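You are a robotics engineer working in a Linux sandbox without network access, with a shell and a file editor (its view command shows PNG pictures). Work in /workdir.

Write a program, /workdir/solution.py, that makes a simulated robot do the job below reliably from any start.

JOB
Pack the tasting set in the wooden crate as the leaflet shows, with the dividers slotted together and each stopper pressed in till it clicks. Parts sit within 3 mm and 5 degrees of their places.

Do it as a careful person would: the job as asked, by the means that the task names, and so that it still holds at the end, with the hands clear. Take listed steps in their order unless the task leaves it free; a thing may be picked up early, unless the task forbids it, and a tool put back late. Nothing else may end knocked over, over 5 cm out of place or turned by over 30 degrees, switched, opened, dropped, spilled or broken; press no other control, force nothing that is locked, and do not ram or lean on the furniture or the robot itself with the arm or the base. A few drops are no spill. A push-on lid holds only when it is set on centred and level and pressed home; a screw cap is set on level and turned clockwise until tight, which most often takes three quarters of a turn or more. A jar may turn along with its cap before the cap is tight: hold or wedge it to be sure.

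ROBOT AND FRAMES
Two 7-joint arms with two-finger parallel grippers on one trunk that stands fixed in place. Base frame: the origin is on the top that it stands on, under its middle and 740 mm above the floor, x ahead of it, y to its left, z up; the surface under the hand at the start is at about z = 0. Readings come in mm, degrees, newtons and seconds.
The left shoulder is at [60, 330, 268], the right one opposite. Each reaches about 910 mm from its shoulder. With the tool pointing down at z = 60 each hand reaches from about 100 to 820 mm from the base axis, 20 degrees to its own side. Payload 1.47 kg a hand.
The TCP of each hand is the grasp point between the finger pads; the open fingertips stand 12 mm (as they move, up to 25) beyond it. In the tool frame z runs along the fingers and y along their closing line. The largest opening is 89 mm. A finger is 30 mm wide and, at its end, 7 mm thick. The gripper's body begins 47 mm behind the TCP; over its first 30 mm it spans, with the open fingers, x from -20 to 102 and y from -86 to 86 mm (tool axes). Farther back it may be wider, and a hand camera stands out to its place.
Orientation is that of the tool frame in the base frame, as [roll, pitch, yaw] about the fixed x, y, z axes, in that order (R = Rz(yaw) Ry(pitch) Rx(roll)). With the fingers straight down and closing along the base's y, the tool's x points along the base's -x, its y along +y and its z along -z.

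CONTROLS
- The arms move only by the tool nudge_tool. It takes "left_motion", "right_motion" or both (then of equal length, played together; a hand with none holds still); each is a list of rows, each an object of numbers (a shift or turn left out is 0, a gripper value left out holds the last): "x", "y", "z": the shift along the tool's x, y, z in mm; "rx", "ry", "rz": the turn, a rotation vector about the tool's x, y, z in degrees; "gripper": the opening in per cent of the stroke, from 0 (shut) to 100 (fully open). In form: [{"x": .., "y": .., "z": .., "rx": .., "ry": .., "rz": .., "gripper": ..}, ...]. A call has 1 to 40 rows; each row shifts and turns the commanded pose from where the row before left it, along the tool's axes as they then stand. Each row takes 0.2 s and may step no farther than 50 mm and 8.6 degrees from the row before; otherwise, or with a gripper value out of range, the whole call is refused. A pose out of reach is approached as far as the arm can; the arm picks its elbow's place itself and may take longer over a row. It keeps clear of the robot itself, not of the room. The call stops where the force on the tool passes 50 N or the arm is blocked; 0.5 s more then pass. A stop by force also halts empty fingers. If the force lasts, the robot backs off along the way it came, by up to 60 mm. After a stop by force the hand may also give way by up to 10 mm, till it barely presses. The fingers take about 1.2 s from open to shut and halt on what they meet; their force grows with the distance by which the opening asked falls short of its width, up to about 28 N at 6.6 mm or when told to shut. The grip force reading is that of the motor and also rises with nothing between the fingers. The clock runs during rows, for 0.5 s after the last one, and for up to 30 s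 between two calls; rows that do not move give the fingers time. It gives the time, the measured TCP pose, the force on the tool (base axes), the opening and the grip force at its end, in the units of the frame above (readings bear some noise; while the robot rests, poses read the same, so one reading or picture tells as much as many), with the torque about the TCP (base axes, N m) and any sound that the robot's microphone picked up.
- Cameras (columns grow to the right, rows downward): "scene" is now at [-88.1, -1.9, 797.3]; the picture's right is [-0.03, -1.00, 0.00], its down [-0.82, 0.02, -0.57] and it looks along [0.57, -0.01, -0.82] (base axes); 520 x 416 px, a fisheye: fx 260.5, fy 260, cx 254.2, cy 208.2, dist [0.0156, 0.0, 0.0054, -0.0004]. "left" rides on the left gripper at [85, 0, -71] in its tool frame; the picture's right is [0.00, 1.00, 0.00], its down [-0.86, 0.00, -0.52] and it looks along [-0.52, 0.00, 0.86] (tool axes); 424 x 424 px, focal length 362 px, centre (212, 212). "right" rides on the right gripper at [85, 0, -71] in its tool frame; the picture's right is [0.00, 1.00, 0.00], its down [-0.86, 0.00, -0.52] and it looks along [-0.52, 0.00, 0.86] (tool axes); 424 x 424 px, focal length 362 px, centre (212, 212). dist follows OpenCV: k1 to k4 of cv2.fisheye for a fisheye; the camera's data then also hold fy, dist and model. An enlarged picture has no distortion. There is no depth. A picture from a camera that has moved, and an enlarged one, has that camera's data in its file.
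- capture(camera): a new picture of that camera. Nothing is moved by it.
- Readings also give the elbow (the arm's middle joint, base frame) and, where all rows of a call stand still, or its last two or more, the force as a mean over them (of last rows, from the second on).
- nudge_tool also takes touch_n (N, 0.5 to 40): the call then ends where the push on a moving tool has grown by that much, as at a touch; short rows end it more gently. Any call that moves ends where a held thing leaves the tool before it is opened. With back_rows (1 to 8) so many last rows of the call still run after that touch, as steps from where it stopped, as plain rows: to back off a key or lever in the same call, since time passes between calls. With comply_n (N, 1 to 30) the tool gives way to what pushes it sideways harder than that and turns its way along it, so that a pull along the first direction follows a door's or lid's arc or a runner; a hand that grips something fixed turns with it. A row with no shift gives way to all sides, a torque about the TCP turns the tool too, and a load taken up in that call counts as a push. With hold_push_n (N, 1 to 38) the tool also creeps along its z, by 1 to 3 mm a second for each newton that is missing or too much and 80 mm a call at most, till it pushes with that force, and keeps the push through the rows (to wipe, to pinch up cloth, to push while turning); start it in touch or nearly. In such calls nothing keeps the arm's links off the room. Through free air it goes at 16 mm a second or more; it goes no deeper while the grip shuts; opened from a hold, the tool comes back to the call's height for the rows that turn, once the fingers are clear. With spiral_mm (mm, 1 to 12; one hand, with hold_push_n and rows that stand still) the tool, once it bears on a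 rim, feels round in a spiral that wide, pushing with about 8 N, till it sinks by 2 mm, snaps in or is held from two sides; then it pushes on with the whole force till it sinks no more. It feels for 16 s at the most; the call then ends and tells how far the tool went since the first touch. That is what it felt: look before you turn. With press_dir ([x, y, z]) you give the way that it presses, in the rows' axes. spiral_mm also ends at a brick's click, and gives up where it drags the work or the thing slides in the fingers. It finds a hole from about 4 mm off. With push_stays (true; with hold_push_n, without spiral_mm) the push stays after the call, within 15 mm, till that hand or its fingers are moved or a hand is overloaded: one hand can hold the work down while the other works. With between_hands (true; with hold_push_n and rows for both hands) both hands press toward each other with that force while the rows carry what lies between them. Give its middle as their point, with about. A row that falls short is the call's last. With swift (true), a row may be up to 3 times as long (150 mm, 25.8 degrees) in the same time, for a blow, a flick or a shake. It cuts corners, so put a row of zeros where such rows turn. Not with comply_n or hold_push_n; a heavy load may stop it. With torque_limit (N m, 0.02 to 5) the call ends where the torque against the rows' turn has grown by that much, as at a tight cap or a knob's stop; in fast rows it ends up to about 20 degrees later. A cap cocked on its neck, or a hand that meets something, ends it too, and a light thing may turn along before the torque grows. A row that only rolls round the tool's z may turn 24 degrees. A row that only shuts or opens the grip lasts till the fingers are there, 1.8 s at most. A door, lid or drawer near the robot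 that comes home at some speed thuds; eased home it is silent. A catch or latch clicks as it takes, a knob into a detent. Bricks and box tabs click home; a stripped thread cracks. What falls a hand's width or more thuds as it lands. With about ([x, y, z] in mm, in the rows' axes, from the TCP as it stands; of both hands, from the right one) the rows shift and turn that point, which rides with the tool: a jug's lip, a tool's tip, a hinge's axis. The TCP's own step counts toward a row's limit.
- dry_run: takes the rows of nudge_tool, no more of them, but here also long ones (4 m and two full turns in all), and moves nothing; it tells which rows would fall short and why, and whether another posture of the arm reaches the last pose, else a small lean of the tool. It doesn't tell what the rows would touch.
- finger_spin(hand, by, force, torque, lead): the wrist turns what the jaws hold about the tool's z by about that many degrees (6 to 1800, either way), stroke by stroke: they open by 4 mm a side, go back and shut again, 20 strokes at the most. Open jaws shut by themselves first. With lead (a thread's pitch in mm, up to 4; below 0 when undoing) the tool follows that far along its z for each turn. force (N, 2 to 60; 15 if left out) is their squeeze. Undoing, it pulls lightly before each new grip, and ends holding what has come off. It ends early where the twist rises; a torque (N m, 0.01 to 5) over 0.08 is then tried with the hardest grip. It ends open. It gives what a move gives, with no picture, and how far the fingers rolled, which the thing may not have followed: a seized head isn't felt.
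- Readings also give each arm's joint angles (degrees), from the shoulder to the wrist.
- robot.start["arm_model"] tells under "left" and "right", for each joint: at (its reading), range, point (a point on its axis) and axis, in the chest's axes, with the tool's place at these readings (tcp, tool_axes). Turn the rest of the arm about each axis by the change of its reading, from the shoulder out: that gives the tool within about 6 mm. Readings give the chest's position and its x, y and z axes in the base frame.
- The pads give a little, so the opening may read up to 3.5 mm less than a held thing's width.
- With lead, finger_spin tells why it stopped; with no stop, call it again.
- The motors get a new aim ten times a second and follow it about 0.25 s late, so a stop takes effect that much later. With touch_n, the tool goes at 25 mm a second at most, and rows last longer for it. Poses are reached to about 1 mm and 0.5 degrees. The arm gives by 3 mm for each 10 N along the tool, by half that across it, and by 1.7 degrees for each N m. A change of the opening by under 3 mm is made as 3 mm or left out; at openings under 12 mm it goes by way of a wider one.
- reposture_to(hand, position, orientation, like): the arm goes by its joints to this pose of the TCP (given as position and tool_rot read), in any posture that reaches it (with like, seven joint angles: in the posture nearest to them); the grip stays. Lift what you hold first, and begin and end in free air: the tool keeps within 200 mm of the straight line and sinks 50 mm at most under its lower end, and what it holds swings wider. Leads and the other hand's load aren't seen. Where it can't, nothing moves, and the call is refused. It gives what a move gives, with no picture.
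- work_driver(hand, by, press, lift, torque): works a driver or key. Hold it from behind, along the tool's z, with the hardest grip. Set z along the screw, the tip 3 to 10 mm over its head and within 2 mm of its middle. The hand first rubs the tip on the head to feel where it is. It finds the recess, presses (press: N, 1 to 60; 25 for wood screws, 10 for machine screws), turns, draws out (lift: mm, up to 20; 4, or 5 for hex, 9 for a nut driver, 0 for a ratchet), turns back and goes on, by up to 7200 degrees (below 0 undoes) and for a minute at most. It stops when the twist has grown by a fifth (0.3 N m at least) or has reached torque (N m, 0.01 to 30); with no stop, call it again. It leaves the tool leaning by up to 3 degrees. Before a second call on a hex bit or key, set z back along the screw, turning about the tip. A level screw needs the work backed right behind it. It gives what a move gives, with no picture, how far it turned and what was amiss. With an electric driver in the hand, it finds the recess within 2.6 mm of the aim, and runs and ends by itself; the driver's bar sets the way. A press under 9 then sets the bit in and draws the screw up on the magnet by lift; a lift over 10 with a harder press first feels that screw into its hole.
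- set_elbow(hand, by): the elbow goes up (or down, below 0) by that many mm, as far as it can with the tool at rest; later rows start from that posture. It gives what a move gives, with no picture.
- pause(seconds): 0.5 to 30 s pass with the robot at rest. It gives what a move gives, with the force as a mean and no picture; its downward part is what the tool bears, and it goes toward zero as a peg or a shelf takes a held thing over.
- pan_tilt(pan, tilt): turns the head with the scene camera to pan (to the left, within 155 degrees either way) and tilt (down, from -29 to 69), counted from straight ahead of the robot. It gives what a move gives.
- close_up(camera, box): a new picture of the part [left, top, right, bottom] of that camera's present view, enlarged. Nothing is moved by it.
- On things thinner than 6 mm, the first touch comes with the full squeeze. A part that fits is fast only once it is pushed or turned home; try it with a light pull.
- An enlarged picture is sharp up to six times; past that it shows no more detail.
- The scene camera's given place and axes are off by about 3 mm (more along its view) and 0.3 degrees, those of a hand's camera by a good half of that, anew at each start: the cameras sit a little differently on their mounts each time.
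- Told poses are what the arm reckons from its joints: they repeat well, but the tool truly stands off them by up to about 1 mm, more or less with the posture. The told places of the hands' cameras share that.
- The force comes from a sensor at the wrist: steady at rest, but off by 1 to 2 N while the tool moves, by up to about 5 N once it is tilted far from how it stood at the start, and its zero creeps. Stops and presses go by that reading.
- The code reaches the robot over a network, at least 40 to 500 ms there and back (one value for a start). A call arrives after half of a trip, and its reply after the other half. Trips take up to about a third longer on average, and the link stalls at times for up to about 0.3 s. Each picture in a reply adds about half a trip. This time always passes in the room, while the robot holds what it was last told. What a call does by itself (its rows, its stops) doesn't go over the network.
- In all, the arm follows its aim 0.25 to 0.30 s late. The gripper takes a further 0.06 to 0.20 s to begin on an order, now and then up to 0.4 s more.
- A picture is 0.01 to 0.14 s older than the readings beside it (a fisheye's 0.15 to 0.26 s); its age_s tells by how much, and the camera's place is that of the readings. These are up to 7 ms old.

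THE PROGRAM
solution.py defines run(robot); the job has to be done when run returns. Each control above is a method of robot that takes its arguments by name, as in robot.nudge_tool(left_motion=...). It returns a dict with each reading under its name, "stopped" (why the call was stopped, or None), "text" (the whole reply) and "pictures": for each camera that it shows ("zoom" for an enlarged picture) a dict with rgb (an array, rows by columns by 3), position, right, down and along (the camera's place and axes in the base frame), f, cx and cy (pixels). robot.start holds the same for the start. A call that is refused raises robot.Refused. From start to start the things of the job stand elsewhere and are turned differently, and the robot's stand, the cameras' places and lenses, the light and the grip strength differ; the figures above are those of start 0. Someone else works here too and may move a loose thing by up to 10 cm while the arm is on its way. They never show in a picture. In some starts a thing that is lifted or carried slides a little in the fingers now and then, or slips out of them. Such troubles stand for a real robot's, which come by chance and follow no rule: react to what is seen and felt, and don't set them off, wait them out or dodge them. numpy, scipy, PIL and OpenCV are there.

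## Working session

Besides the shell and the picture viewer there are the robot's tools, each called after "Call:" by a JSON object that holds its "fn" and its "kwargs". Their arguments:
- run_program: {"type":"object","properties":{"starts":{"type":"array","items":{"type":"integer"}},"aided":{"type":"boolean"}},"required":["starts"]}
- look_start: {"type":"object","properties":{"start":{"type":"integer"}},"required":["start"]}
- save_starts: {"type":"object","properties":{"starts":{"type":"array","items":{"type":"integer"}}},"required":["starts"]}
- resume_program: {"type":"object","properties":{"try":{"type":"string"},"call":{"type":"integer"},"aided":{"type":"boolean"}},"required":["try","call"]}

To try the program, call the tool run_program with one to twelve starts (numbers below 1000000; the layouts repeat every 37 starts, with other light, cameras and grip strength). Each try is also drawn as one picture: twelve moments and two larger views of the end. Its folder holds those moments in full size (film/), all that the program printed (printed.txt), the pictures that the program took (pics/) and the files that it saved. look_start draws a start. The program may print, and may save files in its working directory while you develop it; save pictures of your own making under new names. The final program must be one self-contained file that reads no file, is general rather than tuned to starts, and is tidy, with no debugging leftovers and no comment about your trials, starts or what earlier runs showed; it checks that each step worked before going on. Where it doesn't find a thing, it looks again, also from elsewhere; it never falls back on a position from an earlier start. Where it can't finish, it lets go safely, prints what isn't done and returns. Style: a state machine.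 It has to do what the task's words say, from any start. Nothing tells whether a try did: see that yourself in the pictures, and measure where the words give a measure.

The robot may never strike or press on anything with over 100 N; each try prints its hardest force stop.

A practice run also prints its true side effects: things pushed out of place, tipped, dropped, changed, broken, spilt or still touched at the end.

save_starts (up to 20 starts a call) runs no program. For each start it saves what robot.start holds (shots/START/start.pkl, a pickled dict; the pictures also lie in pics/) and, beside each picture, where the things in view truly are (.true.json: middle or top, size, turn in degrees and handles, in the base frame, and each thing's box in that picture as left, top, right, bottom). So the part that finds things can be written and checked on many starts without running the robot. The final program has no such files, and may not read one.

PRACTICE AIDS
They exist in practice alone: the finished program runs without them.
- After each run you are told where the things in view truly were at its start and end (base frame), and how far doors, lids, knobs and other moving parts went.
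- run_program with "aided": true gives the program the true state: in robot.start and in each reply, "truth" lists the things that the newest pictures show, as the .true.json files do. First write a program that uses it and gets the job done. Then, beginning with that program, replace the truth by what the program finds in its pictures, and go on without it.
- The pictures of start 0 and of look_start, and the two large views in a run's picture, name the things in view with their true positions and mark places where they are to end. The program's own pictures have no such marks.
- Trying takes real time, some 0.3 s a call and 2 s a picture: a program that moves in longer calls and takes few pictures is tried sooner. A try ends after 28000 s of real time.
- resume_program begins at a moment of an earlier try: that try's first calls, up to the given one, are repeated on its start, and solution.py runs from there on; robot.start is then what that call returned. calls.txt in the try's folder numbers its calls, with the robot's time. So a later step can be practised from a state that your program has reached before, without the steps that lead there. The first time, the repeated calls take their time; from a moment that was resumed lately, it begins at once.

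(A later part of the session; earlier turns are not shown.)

Call:
{"fn": "run_program", "kwargs": {"starts": [1,8,15,17,18,19,20,22], "aided": true}}

```text
start 1: the program ran to its end; ended at 1339 s after 644 calls; force stops 0; side effects: none; picture: runs/029_start1/film.png
truly, at the start (base frame, mm): wooden crate middle [365.0, 30.0, 35.0], turned -90.0 degrees; long divider middle [405.0, 298.0, 32.0], turned -90.0 degrees; long divider middle [445.0, 298.0, 32.0], turned -90.0 degrees; short divider middle [285.0, 290.0, 32.0], turned -90.0 degrees; short divider middle [325.0, 290.0, 32.0], turned -90.0 degrees; short divider middle [365.0, 290.0, 32.0], turned -90.0 degrees; blue bottle middle [383.0, -352.0, 57.0], turned 43.0 degrees; blue shot glass middle [149.0, -160.0, 30.0], turned -1.0 degrees; blue shot glass middle [559.0, -239.0, 20.0], turned -92.0 degrees; blue shot glass middle [444.0, -270.0, 39.0], turned 90.0 degrees; green bottle middle [472.0, -354.0, 57.0], turned -92.0 degrees; green shot glass middle [207.0, -241.0, 39.0], turned -169.0 degrees; green shot glass middle [357.0, -142.0, 39.0], turned 90.0 degrees; green shot glass middle [444.0, -206.0, 39.0], turned 90.0 degrees; orange bottle middle [274.0, -311.0, 57.0], turned -42.0 degrees; orange shot glass middle [444.0, -142.0, 39.0], turned 90.0 degrees
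truly, at the end (base frame, mm): wooden crate middle [365.0, 30.0, 35.0], turned -90.0 degrees; long divider middle [336.0, 29.0, 38.0], turned -90.0 degrees; long divider middle [494.0, 53.0, 11.0], turned -92.0 degrees; short divider middle [285.0, 290.0, 32.0], turned -90.0 degrees; short divider middle [325.0, 290.0, 32.0], turned -90.0 degrees; short divider middle [365.0, 290.0, 32.0], turned -90.0 degrees; blue bottle middle [383.0, -352.0, 57.0], turned 43.0 degrees; blue shot glass middle [149.0, -160.0, 30.0], turned -1.0 degrees; blue shot glass middle [559.0, -239.0, 20.0], turned -92.0 degrees; blue shot glass middle [444.0, -270.0, 39.0], turned 90.0 degrees; green bottle middle [472.0, -354.0, 57.0], turned -92.0 degrees; green shot glass middle [207.0, -241.0, 39.0], turned -169.0 degrees; green shot glass middle [357.0, -142.0, 39.0], turned 90.0 degrees; green shot glass middle [444.0, -206.0, 39.0], turned 90.0 degrees; orange bottle middle [274.0, -311.0, 57.0], turned -42.0 degrees; orange shot glass middle [444.0, -142.0, 39.0], turned 90.0 degrees
Trouble in state carry: dropped
Trouble in state hand_over: stopped in row 17 (left hand): the held thing left the tool; the commanded pose is now the measured one
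Trouble in state hand_over: the fingers didn't get hold of the long divider
Trouble in state hand_over: stopped in row 13 (left hand): the held thing left the tool; the commanded pose is now the measured one
Trouble in state take: the fingers didn't get hold of the long divider
Not done: long divider not seated, short divider not seated, short divider not seated, short divider not seated, orange bottle not packed, green bottle not packed, blue bottle not packed, orange glass not packed, orange glass not packed, orange glass not packed, green glass not packed, green glass not packed, green glass not packed, blue glass not packed, blue glass not packed, blue glass not packed, stopper of the orange bottle not clicked in, stopper of the green bottle not clicked in, stopper of the blue bottle not clicked in
calls 644 clock 1339.3 cpu 116

start 8: the program ran to its end; ended at 1353 s after 705 calls; force stops 0; side effects: none; picture: runs/029_start8/film.png
truly, at the start (base frame, mm): wooden crate middle [365.0, 80.0, 35.0], turned -90.0 degrees; long divider middle [405.0, 348.0, 32.0], turned -90.0 degrees; long divider middle [445.0, 348.0, 32.0], turned -90.0 degrees; short divider middle [285.0, 340.0, 32.0], turned -90.0 degrees; short divider middle [325.0, 340.0, 32.0], turned -90.0 degrees; short divider middle [365.0, 340.0, 32.0], turned -90.0 degrees; blue bottle middle [357.0, -284.0, 57.0], turned 90.0 degrees; blue shot glass middle [270.0, -92.0, 39.0], turned 90.0 degrees; blue shot glass middle [357.0, -156.0, 39.0], turned 90.0 degrees; blue shot glass middle [444.0, -244.0, 39.0], turned 158.0 degrees; green bottle middle [463.0, -379.0, 22.0], turned 6.0 degrees; green shot glass middle [98.0, -209.0, 30.0], turned -80.0 degrees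; green shot glass middle [357.0, -92.0, 39.0], turned 90.0 degrees; green shot glass middle [475.0, -157.0, 39.0], turned 134.0 degrees; orange bottle middle [277.0, -157.0, 57.0], turned 82.0 degrees; orange shot glass middle [444.0, -92.0, 39.0], turned 90.0 degrees
truly, at the end (base frame, mm): wooden crate middle [364.0, 81.0, 35.0], turned -90.0 degrees; long divider middle [393.0, 82.0, 38.0], turned -90.0 degrees; long divider middle [336.0, 82.0, 38.0], turned -90.0 degrees; short divider middle [365.0, 81.0, 38.0], turned -180.0 degrees; short divider middle [327.0, 340.0, 32.0], turned -90.0 degrees; short divider middle [364.0, 138.0, 38.0], turned -180.0 degrees; blue bottle middle [357.0, -284.0, 57.0], turned 90.0 degrees; blue shot glass middle [270.0, -92.0, 39.0], turned 90.0 degrees; blue shot glass middle [357.0, -156.0, 39.0], turned 90.0 degrees; blue shot glass middle [444.0, -244.0, 39.0], turned 158.0 degrees; green bottle middle [463.0, -379.0, 22.0], turned 6.0 degrees; green shot glass middle [98.0, -209.0, 30.0], turned -80.0 degrees; green shot glass middle [357.0, -92.0, 39.0], turned 90.0 degrees; green shot glass middle [475.0, -157.0, 39.0], turned 134.0 degrees; orange bottle middle [277.0, -157.0, 57.0], turned 82.0 degrees; orange shot glass middle [444.0, -92.0, 39.0], turned 90.0 degrees
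Trouble in state carry: dropped
Trouble in state hand_over: the short divider isn't seen in the hand
Not done: short divider not seated, orange bottle not packed, green bottle not packed, blue bottle not packed, orange glass not packed, orange glass not packed, orange glass not packed, green glass not packed, green glass not packed, green glass not packed, blue glass not packed, blue glass not packed, blue glass not packed, stopper of the orange bottle not clicked in, stopper of the green bottle not clicked in, stopper of the blue bottle not clicked in
calls 705 clock 1352.7 cpu 88

start 15: the program ran to its end; ended at 682 s after 380 calls; force stops 0; side effects: none; picture: runs/029_start15/film.png
truly, at the start (base frame, mm): wooden crate middle [365.0, 30.0, 35.0], turned -90.0 degrees; long divider middle [405.0, 298.0, 32.0], turned -90.0 degrees; long divider middle [445.0, 298.0, 32.0], turned -90.0 degrees; short divider middle [285.0, 290.0, 32.0], turned -90.0 degrees; short divider middle [325.0, 290.0, 32.0], turned -90.0 degrees; short divider middle [365.0, 290.0, 32.0], turned -90.0 degrees; blue bottle middle [331.0, -335.0, 57.0], turned -81.0 degrees; blue shot glass middle [270.0, -142.0, 39.0], turned 90.0 degrees; blue shot glass middle [357.0, -206.0, 39.0], turned 90.0 degrees; blue shot glass middle [444.0, -270.0, 39.0], turned 90.0 degrees; green bottle middle [482.0, -366.0, 57.0], turned -5.0 degrees; green shot glass middle [149.0, -208.0, 20.0], turned -91.0 degrees; green shot glass middle [357.0, -142.0, 39.0], turned 90.0 degrees; green shot glass middle [444.0, -206.0, 39.0], turned 90.0 degrees; orange bottle middle [259.0, -425.0, 22.0], turned -2.0 degrees; orange shot glass middle [444.0, -142.0, 39.0],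 turned 90.0 degrees
truly, at the end (base frame, mm): wooden crate middle [365.0, 30.0, 35.0], turned -90.0 degrees; long divider middle [405.0, 298.0, 32.0], turned -90.0 degrees; long divider middle [337.0, 31.0, 38.0], turned -90.0 degrees; short divider middle [285.0, 290.0, 32.0], turned -90.0 degrees; short divider middle [325.0, 290.0, 32.0], turned -90.0 degrees; short divider middle [363.0, 290.0, 32.0], turned -90.0 degrees; blue bottle middle [331.0, -335.0, 57.0], turned -81.0 degrees; blue shot glass middle [270.0, -142.0, 39.0], turned 90.0 degrees; blue shot glass middle [357.0, -206.0, 39.0], turned 90.0 degrees; blue shot glass middle [444.0, -270.0, 39.0], turned 90.0 degrees; green bottle middle [482.0, -366.0, 57.0], turned -5.0 degrees; green shot glass middle [149.0, -208.0, 20.0], turned -91.0 degrees; green shot glass middle [357.0, -142.0, 39.0], turned 90.0 degrees; green shot glass middle [444.0, -206.0, 39.0], turned 90.0 degrees; orange shot glass middle [444.0, -142.0, 39.0], turned 90.0 degrees; orange shot glass middle [270.0, -206.0, 39.0], turned 90.0 degrees
Trouble in state carry: dropped
Trouble in state take: stopped in row 6 (left hand): the held thing left the tool; the commanded pose is now the measured one
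Not done: long divider not seated, short divider not seated, short divider not seated, short divider not seated, orange bottle not packed, green bottle not packed, blue bottle not packed, orange glass not packed, orange glass not packed, orange glass not packed, green glass not packed, green glass not packed, green glass not packed, blue glass not packed, blue glass not packed, blue glass not packed, stopper of the orange bottle not clicked in, stopper of the green bottle not clicked in, stopper of the blue bottle not clicked in
calls 380 clock 682.3 cpu 65

start 17: the program ran to its end; ended at 518 s after 279 calls; force stops 0; side effects: none; picture: runs/029_start17/film.png
truly, at the start (base frame, mm): wooden crate middle [365.0, 30.0, 35.0], turned -90.0 degrees; long divider middle [405.0, 298.0, 32.0], turned -90.0 degrees; long divider middle [445.0, 298.0, 32.0], turned -90.0 degrees; short divider middle [285.0, 290.0, 32.0], turned -90.0 degrees; short divider middle [325.0, 290.0, 32.0], turned -90.0 degrees; short divider middle [365.0, 290.0, 32.0], turned -90.0 degrees; blue bottle middle [385.0, -343.0, 57.0], turned 160.0 degrees; blue shot glass middle [270.0, -142.0, 39.0], turned 90.0 degrees; blue shot glass middle [413.0, -209.0, 39.0], turned 98.0 degrees; blue shot glass middle [444.0, -270.0, 39.0], turned 90.0 degrees; green bottle middle [493.0, -336.0, 57.0], turned 126.0 degrees; green shot glass middle [267.0, -252.0, 39.0], turned -158.0 degrees; green shot glass middle [357.0, -142.0, 39.0], turned 90.0 degrees; green shot glass middle [555.0, -269.0, 19.0], turned 89.0 degrees; orange bottle middle [296.0, -344.0, 57.0], turned 10.0 degrees; orange shot glass middle [444.0, -142.0, 39.0], turned 90.0 degrees
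truly, at the end (base frame, mm): wooden crate middle [365.0, 30.0, 35.0], turned -90.0 degrees; long divider middle [405.0, 298.0, 32.0], turned -90.0 degrees; long divider middle [337.0, 31.0, 38.0], turned 90.0 degrees; short divider middle [285.0, 290.0, 32.0], turned -90.0 degrees; short divider middle [325.0, 290.0, 32.0], turned -90.0 degrees; short divider middle [365.0, 290.0, 32.0], turned -90.0 degrees; blue bottle middle [385.0, -343.0, 57.0], turned 160.0 degrees; blue shot glass middle [270.0, -142.0, 39.0], turned 90.0 degrees; blue shot glass middle [413.0, -209.0, 39.0], turned 98.0 degrees; blue shot glass middle [444.0, -270.0, 39.0], turned 90.0 degrees; green bottle middle [493.0, -336.0, 57.0], turned 126.0 degrees; green shot glass middle [267.0, -252.0, 39.0], turned -158.0 degrees; green shot glass middle [357.0, -142.0, 39.0], turned 90.0 degrees; green shot glass middle [555.0, -269.0, 19.0], turned 89.0 degrees; orange bottle middle [296.0, -344.0, 57.0], turned 10.0 degrees; orange shot glass middle [444.0, -142.0, 39.0], turned 90.0 degrees
Trouble in state carry: dropped
Not done: long divider not seated, short divider not seated, short divider not seated, short divider not seated, orange bottle not packed, green bottle not packed, blue bottle not packed, orange glass not packed, orange glass not packed, orange glass not packed, green glass not packed, green glass not packed, green glass not packed, blue glass not packed, blue glass not packed, blue glass not packed, stopper of the orange bottle not clicked in, stopper of the green bottle not clicked in, stopper of the blue bottle not clicked in
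calls 279 clock 517.5 cpu 48

start 18: the program ran to its end; ended at 1389 s after 728 calls; force stops 1, the hardest at 69 N; side effects: none; picture: runs/029_start18/film.png
truly, at the start (base frame, mm): wooden crate middle [365.0, 30.0, 35.0], turned -90.0 degrees; long divider middle [405.0, 298.0, 32.0], turned -90.0 degrees; long divider middle [445.0, 298.0, 32.0], turned -90.0 degrees; short divider middle [285.0, 290.0, 32.0], turned -90.0 degrees; short divider middle [325.0, 290.0, 32.0], turned -90.0 degrees; short divider middle [365.0, 290.0, 32.0], turned -90.0 degrees; blue bottle middle [326.0, -432.0, 29.0], turned -13.0 degrees; blue shot glass middle [262.0, -183.0, 39.0], turned 128.0 degrees; blue shot glass middle [502.0, -244.0, 39.0], turned 84.0 degrees; blue shot glass middle [556.0, -342.0, 20.0], turned 72.0 degrees; green bottle middle [465.0, -444.0, 22.0], turned -179.0 degrees; green shot glass middle [245.0, -283.0, 39.0], turned -4.0 degrees; green shot glass middle [357.0, -142.0, 39.0], turned 90.0 degrees; green shot glass middle [444.0, -206.0, 39.0], turned 90.0 degrees; orange bottle middle [186.0, -436.0, 22.0], turned 164.0 degrees; orange shot glass middle [444.0, -142.0, 39.0], turned 90.0 degrees
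truly, at the end (base frame, mm): wooden crate middle [365.0, 36.0, 35.0], turned -90.0 degrees; long divider middle [394.0, 37.0, 38.0], turned -90.0 degrees; long divider middle [336.0, 35.0, 38.0], turned -90.0 degrees; short divider middle [379.0, 110.0, 62.0], turned 179.0 degrees; short divider middle [325.0, 290.0, 32.0], turned -90.0 degrees; short divider middle [365.0, 290.0, 32.0], turned -90.0 degrees; blue bottle middle [326.0, -432.0, 29.0], turned -13.0 degrees; blue shot glass middle [262.0, -183.0, 39.0], turned 128.0 degrees; blue shot glass middle [502.0, -244.0, 39.0], turned 84.0 degrees; blue shot glass middle [556.0, -342.0, 20.0], turned 72.0 degrees; green bottle middle [465.0, -444.0, 22.0], turned -179.0 degrees; green shot glass middle [245.0, -283.0, 39.0], turned -4.0 degrees; green shot glass middle [357.0, -142.0, 39.0], turned 90.0 degrees; green shot glass middle [444.0, -206.0, 39.0], turned 90.0 degrees; orange shot glass middle [444.0, -142.0, 39.0], turned 90.0 degrees; orange shot glass middle [149.0, -264.0, 30.0], turned 119.0 degrees
Trouble in state carry: dropped
Trouble in state take: the fingers didn't get hold of the short divider
Trouble in state take: the fingers didn't get hold of the short divider
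Trouble in state hand_over: stopped in row 32 (left hand): the force on the tool passed its limit at 69 N (the readings are from after the stop) (hand on the other arm); the commanded pose is now the measured one
Trouble in state take: the fingers didn't get hold of the short divider
Not done: short divider not seated, short divider not seated, short divider not seated, orange bottle not packed, green bottle not packed, blue bottle not packed, orange glass not packed, orange glass not packed, orange glass not packed, green glass not packed, green glass not packed, green glass not packed, blue glass not packed, blue glass not packed, blue glass not packed, stopper of the orange bottle not clicked in, stopper of the green bottle not clicked in, stopper of the blue bottle not clicked in
calls 728 clock 1388.8 cpu 107

start 19: the program ran to its end; ended at 1669 s after 828 calls; force stops 0; side effects: none; picture: runs/029_start19/film.png
truly, at the start (base frame, mm): wooden crate middle [365.0, 30.0, 35.0], turned -90.0 degrees; long divider middle [405.0, 298.0, 32.0], turned -90.0 degrees; long divider middle [445.0, 298.0, 32.0], turned -90.0 degrees; short divider middle [285.0, 290.0, 32.0], turned -90.0 degrees; short divider middle [325.0, 290.0, 32.0], turned -90.0 degrees; short divider middle [365.0, 290.0, 32.0], turned -90.0 degrees; blue bottle middle [357.0, -334.0, 57.0], turned 90.0 degrees; blue shot glass middle [121.0, -190.0, 30.0], turned 136.0 degrees; blue shot glass middle [334.0, -263.0, 39.0], turned 97.0 degrees; blue shot glass middle [474.0, -299.0, 39.0], turned 164.0 degrees; green bottle middle [497.0, -426.0, 22.0], turned 3.0 degrees; green shot glass middle [173.0, -214.0, 20.0], turned 74.0 degrees; green shot glass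 middle [357.0, -142.0, 39.0], turned 90.0 degrees; green shot glass middle [503.0, -229.0, 39.0], turned -89.0 degrees; orange bottle middle [272.0, -426.0, 22.0], turned 177.0 degrees; orange shot glass middle [444.0, -142.0, 39.0], turned 90.0 degrees
truly, at the end (base frame, mm): wooden crate middle [365.0, 30.0, 35.0], turned -90.0 degrees; long divider middle [393.0, 30.0, 38.0], turned -90.0 degrees; long divider middle [336.0, 30.0, 38.0], turned -90.0 degrees; short divider middle [364.0, 87.0, 38.0], turned -180.0 degrees; short divider middle [339.0, 146.0, 63.0], turned -144.0 degrees; short divider middle [365.0, 290.0, 32.0], turned -90.0 degrees; blue bottle middle [357.0, -334.0, 57.0], turned 90.0 degrees; blue shot glass middle [121.0, -190.0, 30.0], turned 136.0 degrees; blue shot glass middle [334.0, -263.0, 39.0], turned 97.0 degrees; blue shot glass middle [474.0, -299.0, 39.0], turned 164.0 degrees; green bottle middle [497.0, -426.0, 22.0], turned 3.0 degrees; green shot glass middle [173.0, -213.0, 20.0], turned 74.0 degrees; green shot glass middle [357.0, -142.0, 39.0], turned 90.0 degrees; green shot glass middle [503.0, -229.0, 39.0], turned -89.0 degrees; orange bottle middle [272.0, -426.0, 22.0], turned 177.0 degrees; orange shot glass middle [444.0, -142.0, 39.0], turned 90.0 degrees
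Trouble in state carry: dropped
Trouble in state hand_over: the short divider isn't seen in the hand
Trouble in state hand_over: the short divider isn't seen in the hand
Trouble in state hand_over: the short divider isn't seen in the hand
Trouble in state hand_over: the short divider isn't seen in the hand
Not done: short divider not seated, short divider not seated, orange bottle not packed, green bottle not packed, blue bottle not packed, orange glass not packed, orange glass not packed, orange glass not packed, green glass not packed, green glass not packed, green glass not packed, blue glass not packed, blue glass not packed, blue glass not packed, stopper of the orange bottle not clicked in, stopper of the green bottle not clicked in, stopper of the blue bottle not clicked in
calls 828 clock 1668.5 cpu 114

start 20: the program ran to its end; ended at 1034 s after 507 calls; force stops 0; side effects: none; picture: runs/029_start20/film.png
truly, at the start (base frame, mm): wooden crate middle [365.0, 130.0, 35.0], turned -90.0 degrees; long divider middle [405.0, 398.0, 32.0], turned -90.0 degrees; long divider middle [445.0, 398.0, 32.0], turned -90.0 degrees; short divider middle [285.0, 390.0, 32.0], turned -90.0 degrees; short divider middle [325.0, 390.0, 32.0], turned -90.0 degrees; short divider middle [365.0, 390.0, 32.0], turned -90.0 degrees; blue bottle middle [404.0, -269.0, 57.0], turned -106.0 degrees; blue shot glass middle [249.0, -169.0, 39.0], turned 179.0 degrees; blue shot glass middle [357.0, -106.0, 39.0], turned 90.0 degrees; blue shot glass middle [444.0, -170.0, 39.0], turned 90.0 degrees; green bottle middle [481.0, -238.0, 57.0], turned -117.0 degrees; green shot glass middle [157.0, -68.0, 30.0], turned -56.0 degrees; green shot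 glass middle [357.0, -42.0, 39.0], turned 90.0 degrees; green shot glass middle [484.0, -111.0, 39.0], turned 170.0 degrees; orange bottle middle [143.0, -221.0, 22.0], turned -100.0 degrees; orange shot glass middle [421.0, -45.0, 39.0], turned -151.0 degrees
truly, at the end (base frame, mm): wooden crate middle [363.0, 129.0, 35.0], turned -90.0 degrees; short divider middle [240.0, 391.0, 11.0], turned -90.0 degrees; blue shot glass middle [357.0, -106.0, 39.0], turned 90.0 degrees; green shot glass middle [157.0, -68.0, 30.0], turned -56.0 degrees; green shot glass middle [484.0, -111.0, 39.0], turned 170.0 degrees; orange shot glass middle [98.0, -183.0, 30.0], turned 70.0 degrees; cork stopper middle [221.0, 31.0, 22.0], turned 21.0 degrees; cork stopper middle [138.0, 56.0, 13.0], turned -64.0 degrees; cork stopper middle [135.0, 8.0, 13.0], turned -108.0 degrees; grey work board middle [355.0, 130.0, 12.0], turned -90.0 degrees; tasting set leaflet middle [628.0, 128.0, 133.0], turned -91.0 degrees
Trouble in state carry: dropped
Trouble in state drag: stopped in row 2 (left hand): the arm was blocked (arm near the other arm); the commanded pose is now the measured one
Trouble in state recover: no way leads there
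Trouble in state recover: no way leads there
Trouble in state recover: no way leads there
The hand could not be cleared: no way leads there
Not done: short divider not seated, orange bottle not packed, green bottle not packed, blue bottle not packed, orange glass not packed, orange glass not packed, orange glass not packed, green glass not packed, green glass not packed, green glass not packed, blue glass not packed, blue glass not packed, blue glass not packed, stopper of the orange bottle not clicked in, stopper of the green bottle not clicked in, stopper of the blue bottle not clicked in
calls 507 clock 1031.0 cpu 77

start 22: the program ran to its end; ended at 569 s after 305 calls; force stops 0; side effects: none; picture: runs/029_start22/film.png
truly, at the start (base frame, mm): wooden crate middle [365.0, -70.0, 35.0], turned -90.0 degrees; long divider middle [405.0, 198.0, 32.0], turned -90.0 degrees; long divider middle [445.0, 198.0, 32.0], turned -90.0 degrees; short divider middle [285.0, 190.0, 32.0], turned -90.0 degrees; short divider middle [325.0, 190.0, 32.0], turned -90.0 degrees; short divider middle [365.0, 190.0, 32.0], turned -90.0 degrees; blue bottle middle [346.0, -458.0, 57.0], turned 30.0 degrees; blue shot glass middle [554.0, -400.0, 19.0], turned 76.0 degrees; blue shot glass middle [444.0, -370.0, 39.0], turned 90.0 degrees; green bottle middle [497.0, -461.0, 57.0], turned 123.0 degrees; green shot glass middle [357.0, -242.0, 39.0], turned 90.0 degrees; green shot glass middle [444.0, -306.0, 39.0], turned 90.0 degrees; orange shot glass middle [444.0, -242.0, 39.0], turned 90.0 degrees; orange shot glass middle [211.0, -259.0, 39.0], turned 10.0 degrees; orange shot glass middle [357.0, -370.0, 39.0], turned 90.0 degrees; cork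 stopper middle [227.0, -15.0, 24.0], turned 90.0 degrees
truly, at the end (base frame, mm): wooden crate middle [365.0, -70.0, 35.0], turned -90.0 degrees; long divider middle [405.0, 198.0, 32.0], turned -90.0 degrees; long divider middle [337.0, -70.0, 38.0], turned -90.0 degrees; short divider middle [285.0, 190.0, 32.0], turned -90.0 degrees; short divider middle [325.0, 190.0, 32.0], turned -90.0 degrees; short divider middle [365.0, 190.0, 32.0], turned -90.0 degrees; blue bottle middle [346.0, -458.0, 57.0], turned 30.0 degrees; blue shot glass middle [554.0, -400.0, 19.0], turned 76.0 degrees; blue shot glass middle [444.0, -370.0, 39.0], turned 90.0 degrees; green bottle middle [497.0, -461.0, 57.0], turned 123.0 degrees; green shot glass middle [357.0, -242.0, 39.0], turned 90.0 degrees; green shot glass middle [444.0, -306.0, 39.0], turned 90.0 degrees; orange shot glass middle [444.0, -242.0, 39.0], turned 90.0 degrees; orange shot glass middle [211.0, -259.0, 39.0], turned 10.0 degrees; orange shot glass middle [357.0, -370.0, 39.0], turned 90.0 degrees; cork stopper middle [227.0, -15.0, 24.0], turned 90.0 degrees
Trouble in state carry: dropped
Not done: long divider not seated, short divider not seated, short divider not seated, short divider not seated, orange bottle not packed, green bottle not packed, blue bottle not packed, orange glass not packed, orange glass not packed, orange glass not packed, green glass not packed, green glass not packed, green glass not packed, blue glass not packed, blue glass not packed, blue glass not packed, stopper of the orange bottle not clicked in, stopper of the green bottle not clicked in, stopper of the blue bottle not clicked in
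calls 305 clock 569.0 cpu 50
```

```bash
cd /workdir && ls && wc -l src/* && cat fl.sh && cat tmp/drops.py && cat tmp/opt.txt
```

```text
base.py
build.py
cases.py
cl.py
collect.py
dev.py
devtail.py
ed.py
exp.py
fl.sh
kin.py
lg.sh
ov.py
pic.py
pics
replay.py
runs
shots
sm.py
solution.py
src
start0
tmp
tools.py
   131 src/a_geometry.py
   146 src/b_view.py
   170 src/c_robot.py
   137 src/d_fixtures.py
   321 src/e_solids.py
   176 src/f_dividers.py
   175 src/g_world.py
   365 src/h_plan.py
   183 src/i_arm.py
   827 src/j_job.py
  2631 total
#!/bin/bash
# fl.sh run_start [n]: the log from the DROP on, without routine lines
sed -n '/DROP/,$p' runs/$1/log.txt | grep -v -E " fit | identify|^      |  mat |  crate |STATE (survey|take_stock|choose|recover|find_rack)|  rack |  shift|  plan .*None|drift|REPOSTURE" | sed 's/ cpu [0-9]*//; s/ divider//g; s/  */ /g' | cut -c1-${3:-170} | head -${2:-40}
import pickle,sys
def opt(d):
    return 'drop='+repr({round(pickle.load(open('/workdir/shots/%d/start.pkl'%s,'rb'))['left_position'][0],1):v for s,v in d.items()}).replace(' ','')
print(opt(eval(sys.argv[1])))
drop={366.4:(1,('rack',42,6,25)),451.6:(3,('rack',12,25,10)),457.8:(1,('mid',0.5,0,10,130)),450.6:(1,('mid',1.0,28,25,125,12)),364.7:(3,('mid',1.0,15,15,120)),447.2:(4,('mid',0.6,0,10,140)),403.2:(3,('rack',-38,6,-25)),318.9:(1,('mid',1.0,0,3,130))}
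```

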